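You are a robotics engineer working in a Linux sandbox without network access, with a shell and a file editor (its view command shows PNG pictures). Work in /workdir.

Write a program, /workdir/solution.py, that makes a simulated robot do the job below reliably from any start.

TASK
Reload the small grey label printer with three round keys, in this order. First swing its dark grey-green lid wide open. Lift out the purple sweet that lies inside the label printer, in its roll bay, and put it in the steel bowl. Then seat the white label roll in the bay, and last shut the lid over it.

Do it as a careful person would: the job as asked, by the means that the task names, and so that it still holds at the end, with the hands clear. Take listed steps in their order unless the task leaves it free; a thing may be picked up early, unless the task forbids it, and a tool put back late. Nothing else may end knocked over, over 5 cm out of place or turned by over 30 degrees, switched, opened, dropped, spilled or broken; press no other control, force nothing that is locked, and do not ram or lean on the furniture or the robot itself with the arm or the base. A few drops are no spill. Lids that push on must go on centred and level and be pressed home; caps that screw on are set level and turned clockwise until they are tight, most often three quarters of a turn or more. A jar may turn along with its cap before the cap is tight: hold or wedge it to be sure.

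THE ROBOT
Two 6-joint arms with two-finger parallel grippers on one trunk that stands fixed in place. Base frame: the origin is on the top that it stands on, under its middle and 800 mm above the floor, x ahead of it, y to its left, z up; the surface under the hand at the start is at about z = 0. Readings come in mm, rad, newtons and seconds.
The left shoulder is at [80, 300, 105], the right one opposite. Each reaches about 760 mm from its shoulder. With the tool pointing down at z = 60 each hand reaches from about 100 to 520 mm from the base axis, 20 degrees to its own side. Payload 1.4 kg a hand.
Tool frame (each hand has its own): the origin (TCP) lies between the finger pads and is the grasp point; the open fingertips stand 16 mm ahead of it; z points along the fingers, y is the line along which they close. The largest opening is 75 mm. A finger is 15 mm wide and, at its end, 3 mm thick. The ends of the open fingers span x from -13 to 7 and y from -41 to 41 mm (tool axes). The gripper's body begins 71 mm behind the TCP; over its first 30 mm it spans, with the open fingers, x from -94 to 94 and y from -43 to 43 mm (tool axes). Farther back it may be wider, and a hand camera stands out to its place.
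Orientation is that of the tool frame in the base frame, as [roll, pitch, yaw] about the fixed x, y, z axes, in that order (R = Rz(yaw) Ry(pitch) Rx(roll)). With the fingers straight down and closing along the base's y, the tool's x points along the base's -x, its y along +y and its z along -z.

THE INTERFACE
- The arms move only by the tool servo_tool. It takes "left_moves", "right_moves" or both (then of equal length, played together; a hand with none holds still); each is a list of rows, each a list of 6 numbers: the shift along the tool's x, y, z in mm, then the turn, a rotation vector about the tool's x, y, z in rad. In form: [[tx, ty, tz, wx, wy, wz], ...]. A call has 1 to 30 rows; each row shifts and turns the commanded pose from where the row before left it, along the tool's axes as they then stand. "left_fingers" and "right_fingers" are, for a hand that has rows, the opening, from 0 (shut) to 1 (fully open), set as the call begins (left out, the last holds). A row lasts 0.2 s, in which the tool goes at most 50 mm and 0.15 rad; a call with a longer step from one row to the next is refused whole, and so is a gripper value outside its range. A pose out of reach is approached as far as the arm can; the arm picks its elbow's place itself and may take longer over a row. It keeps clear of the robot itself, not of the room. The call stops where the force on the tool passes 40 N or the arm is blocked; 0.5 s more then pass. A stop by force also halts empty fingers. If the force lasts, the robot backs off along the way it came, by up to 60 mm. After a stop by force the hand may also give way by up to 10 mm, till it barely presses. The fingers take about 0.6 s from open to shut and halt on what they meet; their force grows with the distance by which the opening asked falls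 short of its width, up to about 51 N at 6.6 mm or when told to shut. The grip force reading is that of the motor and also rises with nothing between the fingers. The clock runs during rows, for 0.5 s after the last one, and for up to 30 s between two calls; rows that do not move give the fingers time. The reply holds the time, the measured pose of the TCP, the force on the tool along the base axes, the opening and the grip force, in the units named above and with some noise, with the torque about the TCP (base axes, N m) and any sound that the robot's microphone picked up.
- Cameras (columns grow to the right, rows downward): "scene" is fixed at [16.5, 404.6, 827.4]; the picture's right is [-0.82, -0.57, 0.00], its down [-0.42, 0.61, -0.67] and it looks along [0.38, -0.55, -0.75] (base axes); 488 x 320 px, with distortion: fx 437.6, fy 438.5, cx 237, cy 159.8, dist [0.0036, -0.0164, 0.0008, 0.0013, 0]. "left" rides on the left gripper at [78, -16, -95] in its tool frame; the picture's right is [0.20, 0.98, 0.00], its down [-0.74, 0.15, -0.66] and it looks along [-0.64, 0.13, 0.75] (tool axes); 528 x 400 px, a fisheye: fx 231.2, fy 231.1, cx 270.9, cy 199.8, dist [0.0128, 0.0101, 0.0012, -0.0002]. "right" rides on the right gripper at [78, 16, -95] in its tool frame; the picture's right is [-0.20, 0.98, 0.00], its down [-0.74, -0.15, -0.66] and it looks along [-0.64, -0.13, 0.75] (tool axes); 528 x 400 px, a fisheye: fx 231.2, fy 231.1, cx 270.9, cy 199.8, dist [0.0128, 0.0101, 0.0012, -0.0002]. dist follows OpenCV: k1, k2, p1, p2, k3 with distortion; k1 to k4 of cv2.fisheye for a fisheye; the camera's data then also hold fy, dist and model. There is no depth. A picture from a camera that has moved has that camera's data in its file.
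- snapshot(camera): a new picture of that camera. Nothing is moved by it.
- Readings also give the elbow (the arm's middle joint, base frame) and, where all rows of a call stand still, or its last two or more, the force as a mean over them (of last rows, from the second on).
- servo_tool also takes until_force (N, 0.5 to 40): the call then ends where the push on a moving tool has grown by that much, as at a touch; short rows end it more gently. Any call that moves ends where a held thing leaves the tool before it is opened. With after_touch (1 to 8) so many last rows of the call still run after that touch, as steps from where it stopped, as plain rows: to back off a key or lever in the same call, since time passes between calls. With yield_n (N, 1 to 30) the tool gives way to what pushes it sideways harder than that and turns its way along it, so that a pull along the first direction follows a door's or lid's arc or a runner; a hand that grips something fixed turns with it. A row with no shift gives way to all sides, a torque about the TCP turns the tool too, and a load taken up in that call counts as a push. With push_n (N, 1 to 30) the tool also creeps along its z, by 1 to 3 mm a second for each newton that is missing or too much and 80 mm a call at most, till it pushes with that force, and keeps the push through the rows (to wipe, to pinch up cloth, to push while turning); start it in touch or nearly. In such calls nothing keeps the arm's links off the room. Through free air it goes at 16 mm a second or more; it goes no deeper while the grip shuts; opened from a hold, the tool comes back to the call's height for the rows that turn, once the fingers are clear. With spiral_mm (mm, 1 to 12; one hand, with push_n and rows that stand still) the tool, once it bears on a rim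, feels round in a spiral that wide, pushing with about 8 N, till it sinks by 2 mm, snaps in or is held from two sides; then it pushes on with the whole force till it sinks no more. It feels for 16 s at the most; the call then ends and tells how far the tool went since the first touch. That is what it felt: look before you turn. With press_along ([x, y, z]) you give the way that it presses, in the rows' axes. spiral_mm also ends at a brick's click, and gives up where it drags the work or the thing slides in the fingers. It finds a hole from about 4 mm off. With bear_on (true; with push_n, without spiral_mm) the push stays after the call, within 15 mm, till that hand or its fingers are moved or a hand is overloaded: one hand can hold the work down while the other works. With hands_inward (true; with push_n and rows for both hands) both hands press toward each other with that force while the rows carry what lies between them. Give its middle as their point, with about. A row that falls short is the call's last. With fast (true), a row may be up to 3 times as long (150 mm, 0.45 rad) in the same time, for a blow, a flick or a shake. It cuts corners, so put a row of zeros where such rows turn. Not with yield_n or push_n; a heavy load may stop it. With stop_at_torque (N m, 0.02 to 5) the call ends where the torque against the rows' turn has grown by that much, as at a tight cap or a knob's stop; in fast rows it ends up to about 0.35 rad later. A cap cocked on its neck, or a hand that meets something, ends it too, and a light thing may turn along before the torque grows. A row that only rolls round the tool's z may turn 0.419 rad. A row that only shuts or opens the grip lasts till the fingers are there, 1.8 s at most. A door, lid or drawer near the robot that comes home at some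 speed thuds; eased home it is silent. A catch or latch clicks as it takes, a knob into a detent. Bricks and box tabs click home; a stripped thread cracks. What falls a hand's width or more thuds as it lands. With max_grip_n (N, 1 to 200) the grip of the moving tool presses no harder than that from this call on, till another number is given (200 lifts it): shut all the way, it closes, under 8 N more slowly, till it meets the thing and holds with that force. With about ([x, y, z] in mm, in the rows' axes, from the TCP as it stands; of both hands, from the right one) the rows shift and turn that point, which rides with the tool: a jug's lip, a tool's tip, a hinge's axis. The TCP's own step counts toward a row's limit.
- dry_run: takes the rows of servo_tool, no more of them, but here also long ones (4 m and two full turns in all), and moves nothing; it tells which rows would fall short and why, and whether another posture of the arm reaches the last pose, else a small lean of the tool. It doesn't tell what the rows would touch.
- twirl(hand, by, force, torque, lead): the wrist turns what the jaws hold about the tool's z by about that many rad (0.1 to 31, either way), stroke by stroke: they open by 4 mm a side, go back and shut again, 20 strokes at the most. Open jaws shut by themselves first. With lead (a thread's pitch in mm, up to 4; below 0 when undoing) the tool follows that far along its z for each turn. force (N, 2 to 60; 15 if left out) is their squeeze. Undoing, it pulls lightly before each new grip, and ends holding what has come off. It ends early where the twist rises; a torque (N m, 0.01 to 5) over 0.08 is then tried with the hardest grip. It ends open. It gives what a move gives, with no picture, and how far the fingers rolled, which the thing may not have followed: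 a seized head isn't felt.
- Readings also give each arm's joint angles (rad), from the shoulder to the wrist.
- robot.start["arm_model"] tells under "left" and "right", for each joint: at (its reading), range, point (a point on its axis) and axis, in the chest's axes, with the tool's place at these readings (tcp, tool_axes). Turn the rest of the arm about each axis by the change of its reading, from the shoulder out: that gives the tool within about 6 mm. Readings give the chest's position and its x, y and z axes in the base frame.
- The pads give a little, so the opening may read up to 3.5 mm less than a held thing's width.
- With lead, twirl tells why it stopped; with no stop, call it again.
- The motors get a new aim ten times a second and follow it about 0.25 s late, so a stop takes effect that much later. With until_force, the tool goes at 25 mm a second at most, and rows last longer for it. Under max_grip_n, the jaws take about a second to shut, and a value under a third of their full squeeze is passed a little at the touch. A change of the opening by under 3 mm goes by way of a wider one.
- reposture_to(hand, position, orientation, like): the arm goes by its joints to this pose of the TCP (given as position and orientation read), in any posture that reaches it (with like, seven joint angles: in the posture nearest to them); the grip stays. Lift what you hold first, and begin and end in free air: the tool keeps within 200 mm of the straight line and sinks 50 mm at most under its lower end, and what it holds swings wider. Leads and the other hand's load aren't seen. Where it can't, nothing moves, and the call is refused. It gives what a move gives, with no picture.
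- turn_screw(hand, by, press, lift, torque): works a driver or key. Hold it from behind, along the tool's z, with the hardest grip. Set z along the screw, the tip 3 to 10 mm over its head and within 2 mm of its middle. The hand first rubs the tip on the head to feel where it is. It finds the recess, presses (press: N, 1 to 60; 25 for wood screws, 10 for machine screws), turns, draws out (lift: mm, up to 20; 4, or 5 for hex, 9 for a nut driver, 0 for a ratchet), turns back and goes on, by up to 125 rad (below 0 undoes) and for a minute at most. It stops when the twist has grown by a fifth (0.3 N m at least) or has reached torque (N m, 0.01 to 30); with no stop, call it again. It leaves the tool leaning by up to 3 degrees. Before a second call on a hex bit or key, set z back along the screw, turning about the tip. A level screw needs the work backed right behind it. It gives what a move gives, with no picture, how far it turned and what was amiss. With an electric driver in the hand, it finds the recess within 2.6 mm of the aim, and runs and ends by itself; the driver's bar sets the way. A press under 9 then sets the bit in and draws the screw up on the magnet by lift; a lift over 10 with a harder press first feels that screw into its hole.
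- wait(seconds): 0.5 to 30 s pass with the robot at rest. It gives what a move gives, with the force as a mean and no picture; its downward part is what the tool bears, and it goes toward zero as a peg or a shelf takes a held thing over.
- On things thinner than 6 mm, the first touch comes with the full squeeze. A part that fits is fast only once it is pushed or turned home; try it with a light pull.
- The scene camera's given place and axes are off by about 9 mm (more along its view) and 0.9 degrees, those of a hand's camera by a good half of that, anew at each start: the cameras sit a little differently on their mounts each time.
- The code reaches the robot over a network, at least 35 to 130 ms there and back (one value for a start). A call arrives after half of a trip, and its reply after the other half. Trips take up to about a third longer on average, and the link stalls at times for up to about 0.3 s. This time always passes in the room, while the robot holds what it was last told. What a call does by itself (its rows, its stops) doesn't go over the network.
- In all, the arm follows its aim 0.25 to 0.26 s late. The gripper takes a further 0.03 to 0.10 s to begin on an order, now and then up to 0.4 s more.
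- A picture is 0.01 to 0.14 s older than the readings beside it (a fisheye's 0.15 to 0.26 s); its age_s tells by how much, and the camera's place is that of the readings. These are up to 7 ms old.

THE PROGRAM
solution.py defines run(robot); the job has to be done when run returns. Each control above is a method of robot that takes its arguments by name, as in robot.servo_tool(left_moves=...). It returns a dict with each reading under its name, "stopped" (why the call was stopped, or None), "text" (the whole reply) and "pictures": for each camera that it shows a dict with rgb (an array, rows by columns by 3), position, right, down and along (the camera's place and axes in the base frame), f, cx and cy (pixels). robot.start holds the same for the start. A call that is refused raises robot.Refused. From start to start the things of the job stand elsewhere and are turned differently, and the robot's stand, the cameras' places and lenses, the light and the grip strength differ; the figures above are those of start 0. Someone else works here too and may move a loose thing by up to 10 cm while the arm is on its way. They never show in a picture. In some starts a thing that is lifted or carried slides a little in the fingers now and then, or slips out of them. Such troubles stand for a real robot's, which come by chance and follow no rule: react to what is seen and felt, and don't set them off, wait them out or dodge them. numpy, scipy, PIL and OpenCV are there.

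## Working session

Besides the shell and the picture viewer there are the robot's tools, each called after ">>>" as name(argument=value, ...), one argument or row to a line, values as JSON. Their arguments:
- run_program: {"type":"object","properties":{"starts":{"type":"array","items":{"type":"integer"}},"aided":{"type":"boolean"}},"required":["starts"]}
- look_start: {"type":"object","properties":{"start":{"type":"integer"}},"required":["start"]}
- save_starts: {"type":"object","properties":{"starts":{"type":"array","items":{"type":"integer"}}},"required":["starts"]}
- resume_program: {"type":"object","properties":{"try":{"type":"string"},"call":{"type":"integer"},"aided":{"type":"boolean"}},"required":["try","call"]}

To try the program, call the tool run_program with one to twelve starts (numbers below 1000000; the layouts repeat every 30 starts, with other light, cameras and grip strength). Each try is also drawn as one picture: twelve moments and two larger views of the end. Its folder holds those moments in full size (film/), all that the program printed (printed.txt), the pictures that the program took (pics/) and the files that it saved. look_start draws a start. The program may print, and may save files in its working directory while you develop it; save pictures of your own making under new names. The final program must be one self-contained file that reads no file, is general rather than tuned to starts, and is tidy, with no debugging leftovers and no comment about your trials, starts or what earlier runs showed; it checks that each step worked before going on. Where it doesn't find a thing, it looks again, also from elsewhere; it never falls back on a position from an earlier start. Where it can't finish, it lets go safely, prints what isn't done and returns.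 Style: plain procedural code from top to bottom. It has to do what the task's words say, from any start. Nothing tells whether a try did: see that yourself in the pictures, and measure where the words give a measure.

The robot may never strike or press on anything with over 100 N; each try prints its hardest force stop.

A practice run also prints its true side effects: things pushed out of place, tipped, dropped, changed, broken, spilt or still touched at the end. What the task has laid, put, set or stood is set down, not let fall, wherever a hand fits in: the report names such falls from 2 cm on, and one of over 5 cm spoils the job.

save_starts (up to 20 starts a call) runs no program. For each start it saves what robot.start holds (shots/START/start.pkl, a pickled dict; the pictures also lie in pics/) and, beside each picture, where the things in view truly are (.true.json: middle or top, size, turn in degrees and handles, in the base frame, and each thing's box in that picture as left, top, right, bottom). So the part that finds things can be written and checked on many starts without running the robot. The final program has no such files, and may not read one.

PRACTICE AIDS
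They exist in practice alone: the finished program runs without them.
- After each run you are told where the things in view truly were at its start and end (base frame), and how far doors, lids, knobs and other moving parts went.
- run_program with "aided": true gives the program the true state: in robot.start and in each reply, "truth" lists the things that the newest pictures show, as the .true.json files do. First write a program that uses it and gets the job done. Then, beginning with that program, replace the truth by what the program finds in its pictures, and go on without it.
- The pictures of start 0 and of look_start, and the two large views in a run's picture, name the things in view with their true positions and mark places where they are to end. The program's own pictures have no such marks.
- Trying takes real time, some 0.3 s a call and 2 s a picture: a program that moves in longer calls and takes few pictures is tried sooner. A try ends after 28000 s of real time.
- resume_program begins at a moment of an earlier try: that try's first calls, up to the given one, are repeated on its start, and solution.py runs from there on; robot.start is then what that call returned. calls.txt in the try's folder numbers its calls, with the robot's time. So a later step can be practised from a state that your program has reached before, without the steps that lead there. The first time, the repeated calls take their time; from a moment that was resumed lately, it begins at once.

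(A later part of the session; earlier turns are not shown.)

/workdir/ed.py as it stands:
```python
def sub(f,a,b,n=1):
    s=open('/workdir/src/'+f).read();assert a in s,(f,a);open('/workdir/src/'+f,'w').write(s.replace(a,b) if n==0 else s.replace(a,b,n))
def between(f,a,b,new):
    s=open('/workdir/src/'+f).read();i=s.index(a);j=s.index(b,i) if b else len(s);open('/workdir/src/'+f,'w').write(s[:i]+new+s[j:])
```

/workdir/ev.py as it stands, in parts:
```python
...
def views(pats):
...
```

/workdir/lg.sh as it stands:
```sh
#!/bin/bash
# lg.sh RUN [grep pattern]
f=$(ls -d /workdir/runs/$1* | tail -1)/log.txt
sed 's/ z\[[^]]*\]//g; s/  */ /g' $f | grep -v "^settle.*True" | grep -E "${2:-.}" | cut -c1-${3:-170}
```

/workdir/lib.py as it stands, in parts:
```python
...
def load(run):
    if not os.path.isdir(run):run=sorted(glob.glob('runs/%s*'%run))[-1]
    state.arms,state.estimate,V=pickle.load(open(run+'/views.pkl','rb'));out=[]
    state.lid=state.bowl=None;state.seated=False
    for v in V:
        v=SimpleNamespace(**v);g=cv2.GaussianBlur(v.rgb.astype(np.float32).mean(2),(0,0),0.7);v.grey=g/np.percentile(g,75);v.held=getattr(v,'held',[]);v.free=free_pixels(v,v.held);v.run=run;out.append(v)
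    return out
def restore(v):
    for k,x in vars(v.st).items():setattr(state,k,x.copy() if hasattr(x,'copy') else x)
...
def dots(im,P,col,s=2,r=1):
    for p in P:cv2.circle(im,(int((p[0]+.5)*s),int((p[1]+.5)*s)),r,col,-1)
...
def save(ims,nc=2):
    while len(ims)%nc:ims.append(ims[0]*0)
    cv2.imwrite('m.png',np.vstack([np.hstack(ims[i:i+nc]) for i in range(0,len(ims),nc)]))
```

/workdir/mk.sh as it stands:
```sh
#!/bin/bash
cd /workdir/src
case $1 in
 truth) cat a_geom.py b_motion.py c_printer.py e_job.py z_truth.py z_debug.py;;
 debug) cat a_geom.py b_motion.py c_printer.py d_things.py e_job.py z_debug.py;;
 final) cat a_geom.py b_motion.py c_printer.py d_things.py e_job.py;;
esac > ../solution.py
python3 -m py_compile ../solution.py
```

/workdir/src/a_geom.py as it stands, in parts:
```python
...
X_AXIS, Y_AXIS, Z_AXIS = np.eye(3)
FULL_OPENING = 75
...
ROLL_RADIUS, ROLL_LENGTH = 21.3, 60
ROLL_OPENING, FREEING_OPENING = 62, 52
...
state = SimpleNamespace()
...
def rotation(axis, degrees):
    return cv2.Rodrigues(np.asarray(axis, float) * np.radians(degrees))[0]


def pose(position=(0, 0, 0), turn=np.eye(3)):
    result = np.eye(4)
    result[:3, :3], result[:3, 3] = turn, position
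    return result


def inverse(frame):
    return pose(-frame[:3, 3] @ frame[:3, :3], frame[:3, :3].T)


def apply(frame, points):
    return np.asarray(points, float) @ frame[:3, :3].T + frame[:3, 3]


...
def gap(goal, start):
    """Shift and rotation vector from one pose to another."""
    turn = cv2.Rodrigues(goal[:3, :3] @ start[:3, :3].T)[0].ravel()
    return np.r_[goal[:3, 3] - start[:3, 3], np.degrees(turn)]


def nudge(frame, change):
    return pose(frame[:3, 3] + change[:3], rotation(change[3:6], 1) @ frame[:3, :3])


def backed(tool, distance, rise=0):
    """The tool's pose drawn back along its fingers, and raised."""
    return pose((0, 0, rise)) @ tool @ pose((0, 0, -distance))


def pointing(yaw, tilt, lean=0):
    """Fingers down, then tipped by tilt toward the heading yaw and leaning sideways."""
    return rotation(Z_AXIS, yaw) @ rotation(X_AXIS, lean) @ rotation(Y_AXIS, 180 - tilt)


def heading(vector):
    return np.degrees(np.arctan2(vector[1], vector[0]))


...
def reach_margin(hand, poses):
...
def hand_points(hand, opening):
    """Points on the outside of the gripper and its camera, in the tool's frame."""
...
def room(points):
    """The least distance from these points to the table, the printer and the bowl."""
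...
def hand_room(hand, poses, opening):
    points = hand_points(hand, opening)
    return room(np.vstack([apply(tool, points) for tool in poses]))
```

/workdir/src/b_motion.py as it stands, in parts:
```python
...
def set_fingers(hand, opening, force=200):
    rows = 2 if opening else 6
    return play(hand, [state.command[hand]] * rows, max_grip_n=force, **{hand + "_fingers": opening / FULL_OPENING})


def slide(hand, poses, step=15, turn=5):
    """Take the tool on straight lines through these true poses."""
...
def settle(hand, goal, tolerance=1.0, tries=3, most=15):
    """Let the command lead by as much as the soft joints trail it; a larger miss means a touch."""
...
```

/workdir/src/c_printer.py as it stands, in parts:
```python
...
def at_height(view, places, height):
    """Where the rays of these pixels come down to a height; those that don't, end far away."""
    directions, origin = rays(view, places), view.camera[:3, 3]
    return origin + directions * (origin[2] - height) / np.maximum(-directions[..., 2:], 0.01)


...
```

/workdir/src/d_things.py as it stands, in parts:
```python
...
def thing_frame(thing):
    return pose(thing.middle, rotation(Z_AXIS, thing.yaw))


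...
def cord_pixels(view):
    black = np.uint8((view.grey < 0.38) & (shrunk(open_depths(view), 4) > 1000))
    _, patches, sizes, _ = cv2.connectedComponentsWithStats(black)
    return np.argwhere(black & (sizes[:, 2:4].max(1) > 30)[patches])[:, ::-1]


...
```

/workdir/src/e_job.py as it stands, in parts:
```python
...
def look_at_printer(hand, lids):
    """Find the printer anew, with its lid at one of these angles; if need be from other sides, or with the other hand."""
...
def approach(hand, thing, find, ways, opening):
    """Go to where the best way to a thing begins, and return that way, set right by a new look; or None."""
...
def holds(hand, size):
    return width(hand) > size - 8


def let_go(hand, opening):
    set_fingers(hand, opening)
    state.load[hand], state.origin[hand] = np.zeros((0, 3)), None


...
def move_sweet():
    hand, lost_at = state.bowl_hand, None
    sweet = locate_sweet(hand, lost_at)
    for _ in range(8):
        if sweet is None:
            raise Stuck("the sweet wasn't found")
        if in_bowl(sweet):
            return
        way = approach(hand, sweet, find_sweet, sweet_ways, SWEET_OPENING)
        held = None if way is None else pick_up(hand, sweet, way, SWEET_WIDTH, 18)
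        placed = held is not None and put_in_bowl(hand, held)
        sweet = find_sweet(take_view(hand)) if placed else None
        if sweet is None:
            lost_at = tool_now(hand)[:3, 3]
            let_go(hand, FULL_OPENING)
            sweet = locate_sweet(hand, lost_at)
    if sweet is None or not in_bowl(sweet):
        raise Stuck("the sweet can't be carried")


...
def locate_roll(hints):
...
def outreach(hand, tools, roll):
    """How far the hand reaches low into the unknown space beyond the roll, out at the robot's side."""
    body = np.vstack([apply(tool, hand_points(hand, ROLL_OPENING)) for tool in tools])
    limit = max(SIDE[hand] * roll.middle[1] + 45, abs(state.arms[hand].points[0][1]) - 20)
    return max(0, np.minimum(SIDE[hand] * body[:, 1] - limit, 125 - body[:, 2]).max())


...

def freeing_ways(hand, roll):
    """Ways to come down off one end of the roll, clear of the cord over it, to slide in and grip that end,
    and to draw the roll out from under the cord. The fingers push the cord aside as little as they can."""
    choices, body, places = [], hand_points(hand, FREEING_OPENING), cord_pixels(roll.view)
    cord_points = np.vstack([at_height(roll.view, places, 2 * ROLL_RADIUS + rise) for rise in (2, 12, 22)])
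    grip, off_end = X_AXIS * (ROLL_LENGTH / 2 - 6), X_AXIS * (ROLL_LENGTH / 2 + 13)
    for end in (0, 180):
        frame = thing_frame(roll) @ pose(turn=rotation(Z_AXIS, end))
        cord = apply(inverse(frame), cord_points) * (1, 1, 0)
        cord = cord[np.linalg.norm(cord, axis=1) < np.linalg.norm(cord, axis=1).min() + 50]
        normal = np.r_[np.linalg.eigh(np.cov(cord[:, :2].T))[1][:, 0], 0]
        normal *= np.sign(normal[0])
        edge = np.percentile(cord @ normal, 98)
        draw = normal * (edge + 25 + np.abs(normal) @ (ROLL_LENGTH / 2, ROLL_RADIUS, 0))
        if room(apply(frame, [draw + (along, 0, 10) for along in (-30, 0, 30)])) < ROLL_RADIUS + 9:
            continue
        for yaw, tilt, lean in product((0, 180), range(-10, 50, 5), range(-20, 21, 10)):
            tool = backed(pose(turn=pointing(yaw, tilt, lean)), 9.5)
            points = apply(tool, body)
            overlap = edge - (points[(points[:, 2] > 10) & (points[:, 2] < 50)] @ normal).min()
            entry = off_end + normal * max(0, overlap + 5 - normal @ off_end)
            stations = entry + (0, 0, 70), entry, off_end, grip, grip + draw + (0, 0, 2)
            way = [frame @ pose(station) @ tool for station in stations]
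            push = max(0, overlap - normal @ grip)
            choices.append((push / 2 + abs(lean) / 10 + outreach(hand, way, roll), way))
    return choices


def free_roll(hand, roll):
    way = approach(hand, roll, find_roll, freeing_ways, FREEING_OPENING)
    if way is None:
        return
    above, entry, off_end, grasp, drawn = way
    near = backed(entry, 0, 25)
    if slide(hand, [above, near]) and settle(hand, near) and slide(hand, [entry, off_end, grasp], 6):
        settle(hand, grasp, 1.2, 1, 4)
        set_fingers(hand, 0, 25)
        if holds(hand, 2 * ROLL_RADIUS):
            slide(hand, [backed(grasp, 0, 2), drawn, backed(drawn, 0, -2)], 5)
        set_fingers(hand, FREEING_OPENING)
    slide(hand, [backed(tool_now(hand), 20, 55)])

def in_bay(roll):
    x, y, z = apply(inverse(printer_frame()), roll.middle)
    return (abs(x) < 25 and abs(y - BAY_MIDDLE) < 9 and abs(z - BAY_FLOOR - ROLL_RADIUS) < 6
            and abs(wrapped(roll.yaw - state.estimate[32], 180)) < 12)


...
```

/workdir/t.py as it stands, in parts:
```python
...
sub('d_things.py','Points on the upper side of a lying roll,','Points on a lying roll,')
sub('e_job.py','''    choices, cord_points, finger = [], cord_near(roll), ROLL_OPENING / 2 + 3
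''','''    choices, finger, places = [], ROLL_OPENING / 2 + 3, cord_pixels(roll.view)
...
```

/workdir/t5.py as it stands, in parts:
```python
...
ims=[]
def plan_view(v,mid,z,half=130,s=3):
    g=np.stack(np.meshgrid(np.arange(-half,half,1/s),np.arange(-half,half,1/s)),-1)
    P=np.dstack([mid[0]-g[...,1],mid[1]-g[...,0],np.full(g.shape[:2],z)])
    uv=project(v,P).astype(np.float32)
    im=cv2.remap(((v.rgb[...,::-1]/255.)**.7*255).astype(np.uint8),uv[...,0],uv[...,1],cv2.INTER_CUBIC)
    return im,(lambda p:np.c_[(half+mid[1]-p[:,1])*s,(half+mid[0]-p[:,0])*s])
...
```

View /workdir/m.png

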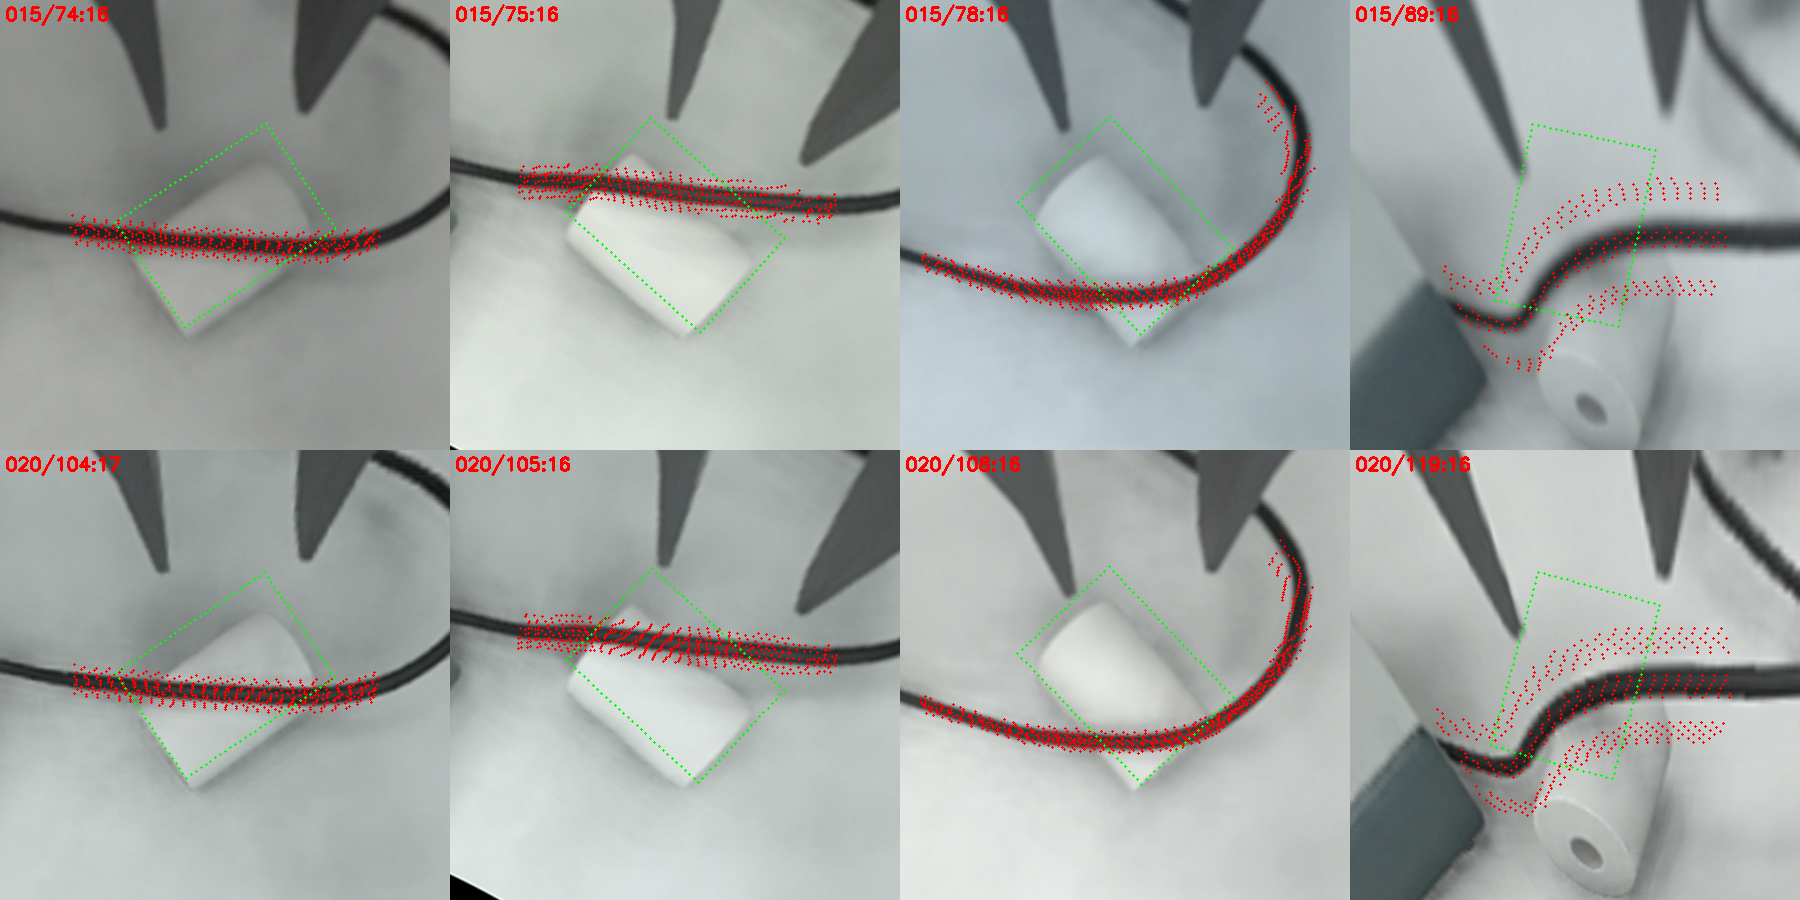

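```bash
cd /workdir; python3 - <<'E'
exec(open('ed.py').read())
between('e_job.py','def freeing_ways','def in_bay','''def freeing_ways(hand, roll):
    """Ways to come down off the roll's freer end, clear of the cord over it, to slide in and grip that end,
    and to draw the roll out from under the cord. The fingers push the cord aside as little as they can."""
    choices, body, places = [], hand_points(hand, FREEING_OPENING), cord_pixels(roll.view)
    cord_points = np.vstack([at_height(roll.view, places, 2 * ROLL_RADIUS + rise) for rise in (2, 12, 22)])
    grip, off_end = X_AXIS * (ROLL_LENGTH / 2 - 6), X_AXIS * (ROLL_LENGTH / 2 + 13)
    for end in (0, 180):
        frame = thing_frame(roll) @ pose(turn=rotation(Z_AXIS, end))
        cord = apply(inverse(frame), cord_points) * (1, 1, 0)
        cord = cord[np.linalg.norm(cord, axis=1) < np.linalg.norm(cord, axis=1).min() + 50]
        normal = np.r_[np.linalg.eigh(np.cov(cord[:, :2].T))[1][:, 0], 0]
        normal *= np.sign(normal[0])
        covered, edge = np.percentile(cord @ normal, (50, 98))
        draw = normal * (edge + 25 + np.abs(normal) @ (ROLL_LENGTH / 2, ROLL_RADIUS, 0))
        if room(apply(frame, [draw + (along, 0, 10) for along in (-30, 0, 30)])) < ROLL_RADIUS + 9:
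            continue
        for yaw, tilt, lean in product((0, 180), range(-10, 50, 5), range(-20, 21, 10)):
            tool = backed(pose(turn=pointing(yaw, tilt, lean)), 9.5)
            points = apply(tool, body)
            overlap = edge - (points[(points[:, 2] > 10) & (points[:, 2] < 45)] @ normal).min()
            entry = off_end + normal * max(0, overlap + 5 - normal @ off_end)
            stations = entry + (0, 0, 70), entry, off_end, grip, grip + draw, grip + draw + (0, 0, 70)
            way = [frame @ pose(station) @ tool for station in stations]
            push = max(0, overlap - normal @ grip)
            if hand_room(hand, way, FREEING_OPENING) > 8:
                choices.append((2 * covered + push / 2 + abs(lean) / 10 + outreach(hand, way, roll) / 2, way))
    return choices


def free_roll(hand, roll):
    way = approach(hand, roll, find_roll, freeing_ways, FREEING_OPENING)
    if way is None:
        return
    above, entry, off_end, grasp, drawn, clear = way
    near, way_out = backed(entry, 0, 25), [above]
    if slide(hand, [above, near]) and settle(hand, near):
        way_out = [off_end, entry, above]
        if slide(hand, [entry, off_end, grasp], 6):
            settle(hand, grasp, 1.2, 1, 4)
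            set_fingers(hand, 0, 25)
            if holds(hand, 2 * ROLL_RADIUS):
                slide(hand, [backed(grasp, 0, 2), backed(drawn, 0, 2), drawn], 5)
                way_out = [drawn, clear]
            set_fingers(hand, FREEING_OPENING)
    slide(hand, way_out, 10)


''')
sub('e_job.py','''            let_go(hand, FULL_OPENING)
            roll = locate_roll(hints)''','''            let_go(hand, FULL_OPENING)
            look_at_printer(hand, [state.lid, 0])
            roll = locate_roll(hints)''')
E
cat > t8.py <<'E'
exec(open('t5.py').read().split('for v in views')[0])
for run,n,mid,yaw in pickle.load(open('cordcases.pkl','rb')):
    v=[v for v in views([run[5:]]) if v.n==n][0];restore(v)
    roll=SimpleNamespace(middle=mid,yaw=yaw,view=v);ranked=[];t0=time.time()
    for cost,way in freeing_ways(v.hand,roll):
        between = [nudge(end, gap(start, end) / 3) for start, end in zip(way, way[1:])]
        sp=hand_room(v.hand,way+between,FREEING_OPENING)
        if sp>1:ranked.append((cost-min(sp,12),len(ranked),sp,cost,way))
    k=0
    for c,_,sp,cost,way in sorted(ranked):
        m=reach_margin(v.hand,way)
        if m>.04:
            g=way[3];print(v.name,round(c,1),round(sp,1),g[:3,3]-mid,'tilt %.0f lean %.0f'%(np.degrees(np.arcsin(-g[2,0])),np.degrees(g[2,1])),'head',round(heading(-g[:3,0])),'out',round(outreach(v.hand,way,roll),1),round(m,2),'%.1fs'%(time.time()-t0));k+=1
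            if k==1:
                im,f=plan_view(v,roll.middle,52,75)
                for t,col,op in zip(way[1:],((255,0,0),(255,255,0),(0,0,255),(255,0,255)),(52,52,52,43)):
                    P=apply(t,hand_points(v.hand,op));P=P[(P[:,2]>30)&(P[:,2]<62)];dots(im,f(P),col,1,3)
                ims.append(im)
            if k>1:break
save(ims,4)
E
OMP_NUM_THREADS=1 python3 t8.py; for r in 104 108 119; do ./lg.sh 020_start$r . 130 | sed -n '/^set_fingers right 52/,/^free_roll/p' | grep -A4 "\[3 P.* 6 ->"; done
```

```text
015/74:16 -0.3 13.6 [ 15.  -19.9   9.3] tilt 5 lean 10 head 122 out 15.6 0.1 5.7s
015/74:16 1.8 19.2 [ 13.1 -20.1   9.5] tilt 0 lean 0 head 123 out 6.8 0.25 5.9s
015/75:16 -10.1 16.5 [-17.2 -19.1   9.4] tilt 10 lean 0 head 48 out 17.7 0.39 4.5s
015/75:16 -9.6 9.8 [-20.5 -18.2   8.4] tilt 19 lean -20 head 55 out 29.2 0.45 4.6s
015/78:16 -34.3 14.1 [18.2 16.9  9.5] tilt -5 lean 0 head 43 out 0 0.06 6.9s
015/78:16 -34.1 17.6 [18.7 15.1  9.4] tilt 0 lean 10 head 43 out 0 0.1 7.0s
015/89:16 -24.0 10.6 [24.4 -8.5  8.8] tilt -9 lean 20 head -9 out 0 0.21 4.5s
015/89:16 -22.8 11.5 [23.6 -8.3  8.9] tilt -5 lean 20 head -10 out 0 0.33 4.6s
020/104:17 0.2 12.9 [ 15.2 -19.7   9.3] tilt 5 lean 10 head 123 out 15.6 0.1 5.3s
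020/104:17 2.7 19.2 [ 13.4 -19.9   9.5] tilt 0 lean 0 head 124 out 7.6 0.24 5.4s
020/105:16 -9.2 17.1 [-17.4 -18.8   9.4] tilt 10 lean 0 head 47 out 17.6 0.39 5.1s
020/105:16 -9.0 9.8 [-20.8 -17.9   8.4] tilt 19 lean -20 head 54 out 28.4 0.45 5.2s
020/108:16 -32.0 17.6 [18.5 15.4  9.4] tilt 0 lean 10 head 44 out 0 0.11 8.7s
020/108:16 -31.9 12.2 [18.  17.1  9.5] tilt -5 lean 0 head 44 out 0 0.08 8.8s
020/119:16 -20.5 10.6 [23.9 -9.8  8.8] tilt -9 lean 20 head -12 out 0 0.25 4.5s
020/119:16 -19.4 11.5 [23.1 -9.6  8.9] tilt -5 lean 20 head -13 out 0 0.36 4.6s
slide right [3 P[ 296.5 -189.7 30.5]] 6 -> True t173.4 e[-0.2 4.2 -1.5 0.7 0.8 0.7] F[2. 2. 0.] w51.8/0 
settle right P[ 296.5 -189.7 30.5] 1.2 1 4 -> False t173.4 e[-0.2 4.2 -1.5 0.7 0.8 0.7] F[2. 2. 0.] w51.8/0 
set_fingers right 0 25 -> True t175.9 e[-0.6 2.5 -1.8 0.6 0.7 0.2] F[1. 2. 0.] w41.8/22 
slide right [3 P[ 225.6 -185.9 30.5]] 5 -> True t179.9 e[-0.4 2.4 -0.1 0.3 0.3 0.5] F[ 0. -0. 0.] w41.8/22 
set_fingers right 52 -> True t181.1 e[ 0.4 0.8 -0.4 0.1 0.1 0. ] F[-2. 1. -0.] w52.0/0 
slide right [3 P[ 333.4 -168.2 30.5]] 6 -> True t154.7 e[-1.7 0.6 -2. -0.3 0.2 -0.2] F[3. 1. 0.] w51.8/0 
slide right [1 P[ 333.4 -168.2 30.5]] -> True t155.5 e[-1.4 0.3 -1.8 -0.2 0.1 -0.2] F[ 1. 1. -2.] w51.8/0 
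set_fingers right 0 25 -> True t157.9 e[ 0.5 -0.1 -0.5 0.2 -0.1 -0.1] F[-1. 0. -0.] w42.3/22 
slide right [3 P[ 410.6 -147.5 30.5]] 5 -> True t162.2 e[ 1.7 1.8 0.2 0.6 -0.5 -0.2] F[-6. -2. -2.] w42.3/22 
set_fingers right 52 -> True t163.4 e[ 1.8 1.4 0.4 0.6 -0.5 -0.3] F[-1. 0. -0.] w52.3/0 
slide right [3 P[ 330.2 -130.3 30.1]] 6 -> True t158.4 e[ 0.4 0.1 -1.3 -0.1 0.4 0.3] F[ 4. -0. -0.] w51.4/0 
slide right [1 P[ 330.2 -130.3 30.1]] -> True t159.2 e[ 0. 0.5 -0.8 0.1 -0.2 0.1] F[ 2. -0. 0.] w51.4/0 
set_fingers right 0 25 -> True t161.6 e[ 0.4 1.4 -0.3 0.1 -0.3 -0.2] F[-2. -0. 1.] w42.3/22 
slide right [3 P[ 394.9 -103.3 30.1]] 5 -> True t165.5 e[ 0.6 -0.7 -0.6 -0.5 -0.6 0.2] F[-5. -1. -0.] w42.3/22 
set_fingers right 52 -> True t166.5 e[-0.1 0.5 -0.4 -0.6 -0.4 -0.1] F[-2. -1. 0.] w52.3/0 
```

View /workdir/m.png

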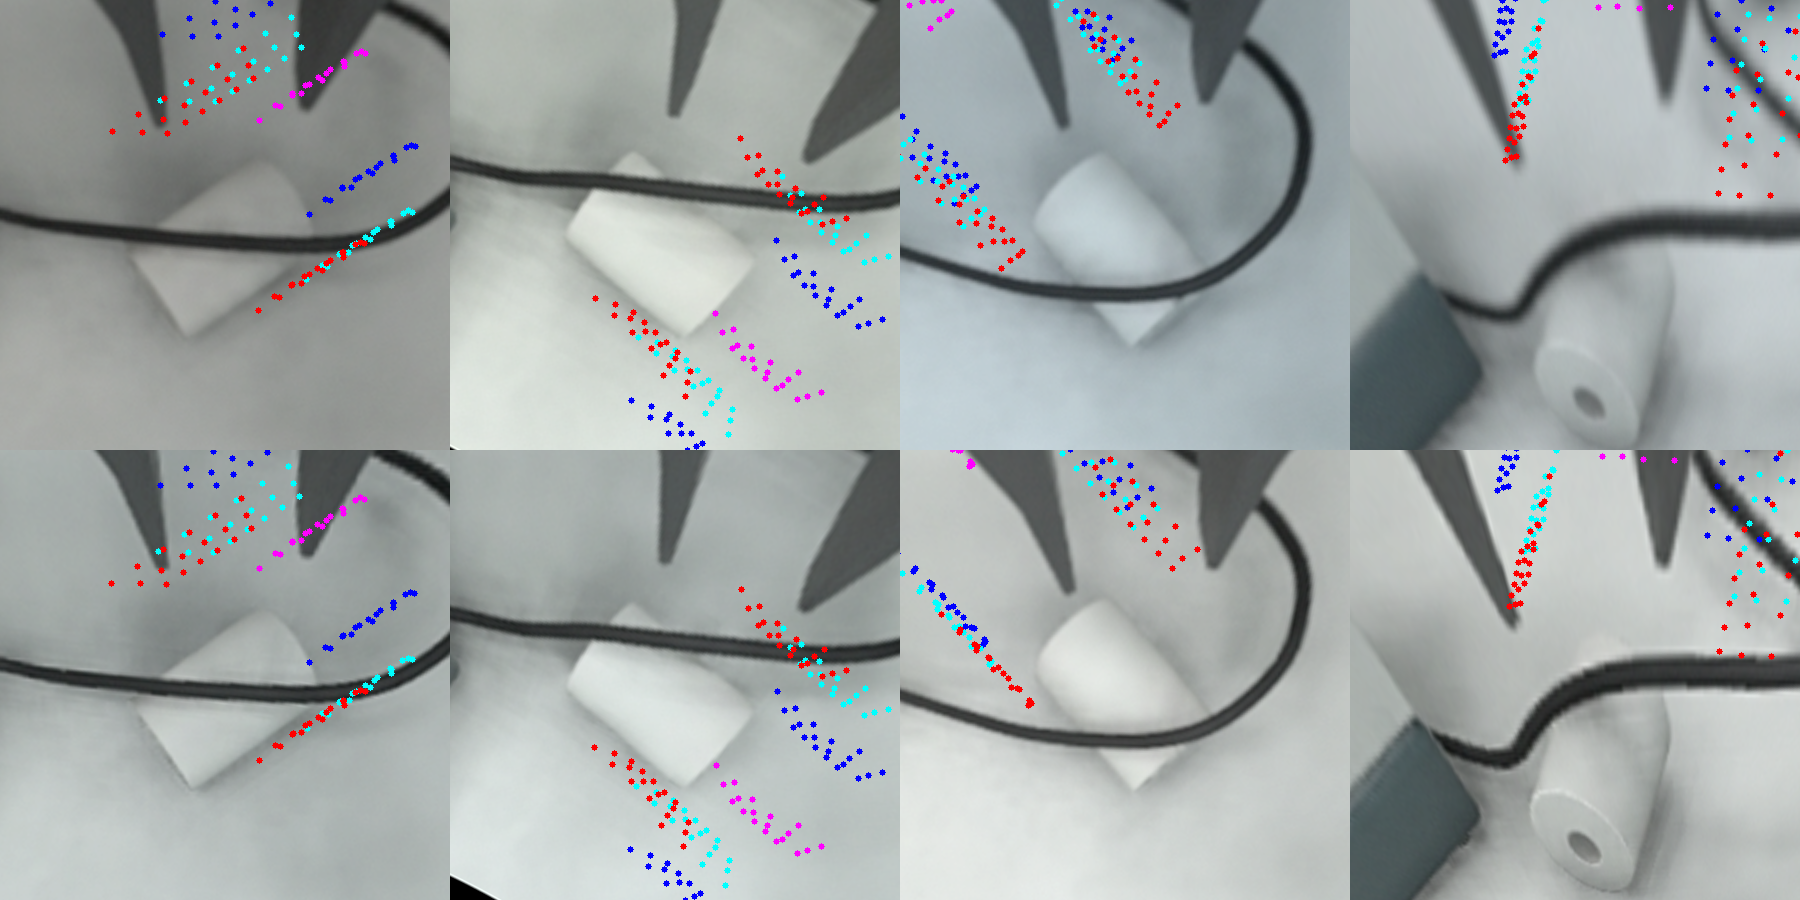

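```bash
cd /workdir; python3 - <<'E'
exec(open('ed.py').read())
sub('e_job.py','choices.append((2 * covered + push / 2 + abs(lean) / 10 + outreach(hand, way, roll) / 2, way))','choices.append(((covered + push + outreach(hand, way, roll)) / 2 + abs(lean) / 10, way))')
E
OMP_NUM_THREADS=1 python3 t8.py; ./mk.sh debug
```

```text
015/74:16 8.0 13.6 [ 15.  -19.9   9.3] tilt 5 lean 10 head 122 out 15.6 0.1 6.3s
015/74:16 9.0 10.6 [-16.7  19.7   8.8] tilt -9 lean -20 head 120 out 6.2 0.42 6.5s
015/75:16 5.4 16.5 [-17.2 -19.1   9.4] tilt 10 lean 0 head 48 out 17.7 0.39 4.3s
015/75:16 5.9 9.8 [-20.5 -18.2   8.4] tilt 19 lean -20 head 55 out 29.2 0.45 4.4s
015/78:16 -9.9 14.1 [18.2 16.9  9.5] tilt -5 lean 0 head 43 out 0 0.06 7.3s
015/78:16 -9.6 17.6 [18.7 15.1  9.4] tilt 0 lean 10 head 43 out 0 0.1 7.4s
015/89:16 -1.9 10.6 [24.4 -8.5  8.8] tilt -9 lean 20 head -9 out 0 0.21 4.1s
015/89:16 -0.6 11.5 [23.6 -8.3  8.9] tilt -5 lean 20 head -10 out 0 0.33 4.3s
020/104:17 8.3 12.9 [ 15.2 -19.7   9.3] tilt 5 lean 10 head 123 out 15.6 0.1 5.3s
020/104:17 9.4 10.6 [-17.   19.5   8.8] tilt -9 lean -20 head 121 out 7.4 0.41 5.4s
020/105:16 5.7 17.1 [-17.4 -18.8   9.4] tilt 10 lean 0 head 47 out 17.6 0.39 4.5s
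020/105:16 5.8 9.8 [-20.8 -17.9   8.4] tilt 19 lean -20 head 54 out 28.4 0.45 4.5s
020/108:16 -9.2 17.6 [18.5 15.4  9.4] tilt 0 lean 10 head 44 out 0 0.11 7.5s
020/108:16 -9.1 12.2 [18.  17.1  9.5] tilt -5 lean 0 head 44 out 0 0.08 7.6s
020/119:16 0.5 10.6 [23.9 -9.8  8.8] tilt -9 lean 20 head -12 out 0 0.25 4.3s
020/119:16 1.6 11.5 [23.1 -9.6  8.9] tilt -5 lean 20 head -13 out 0 0.36 4.4s
```

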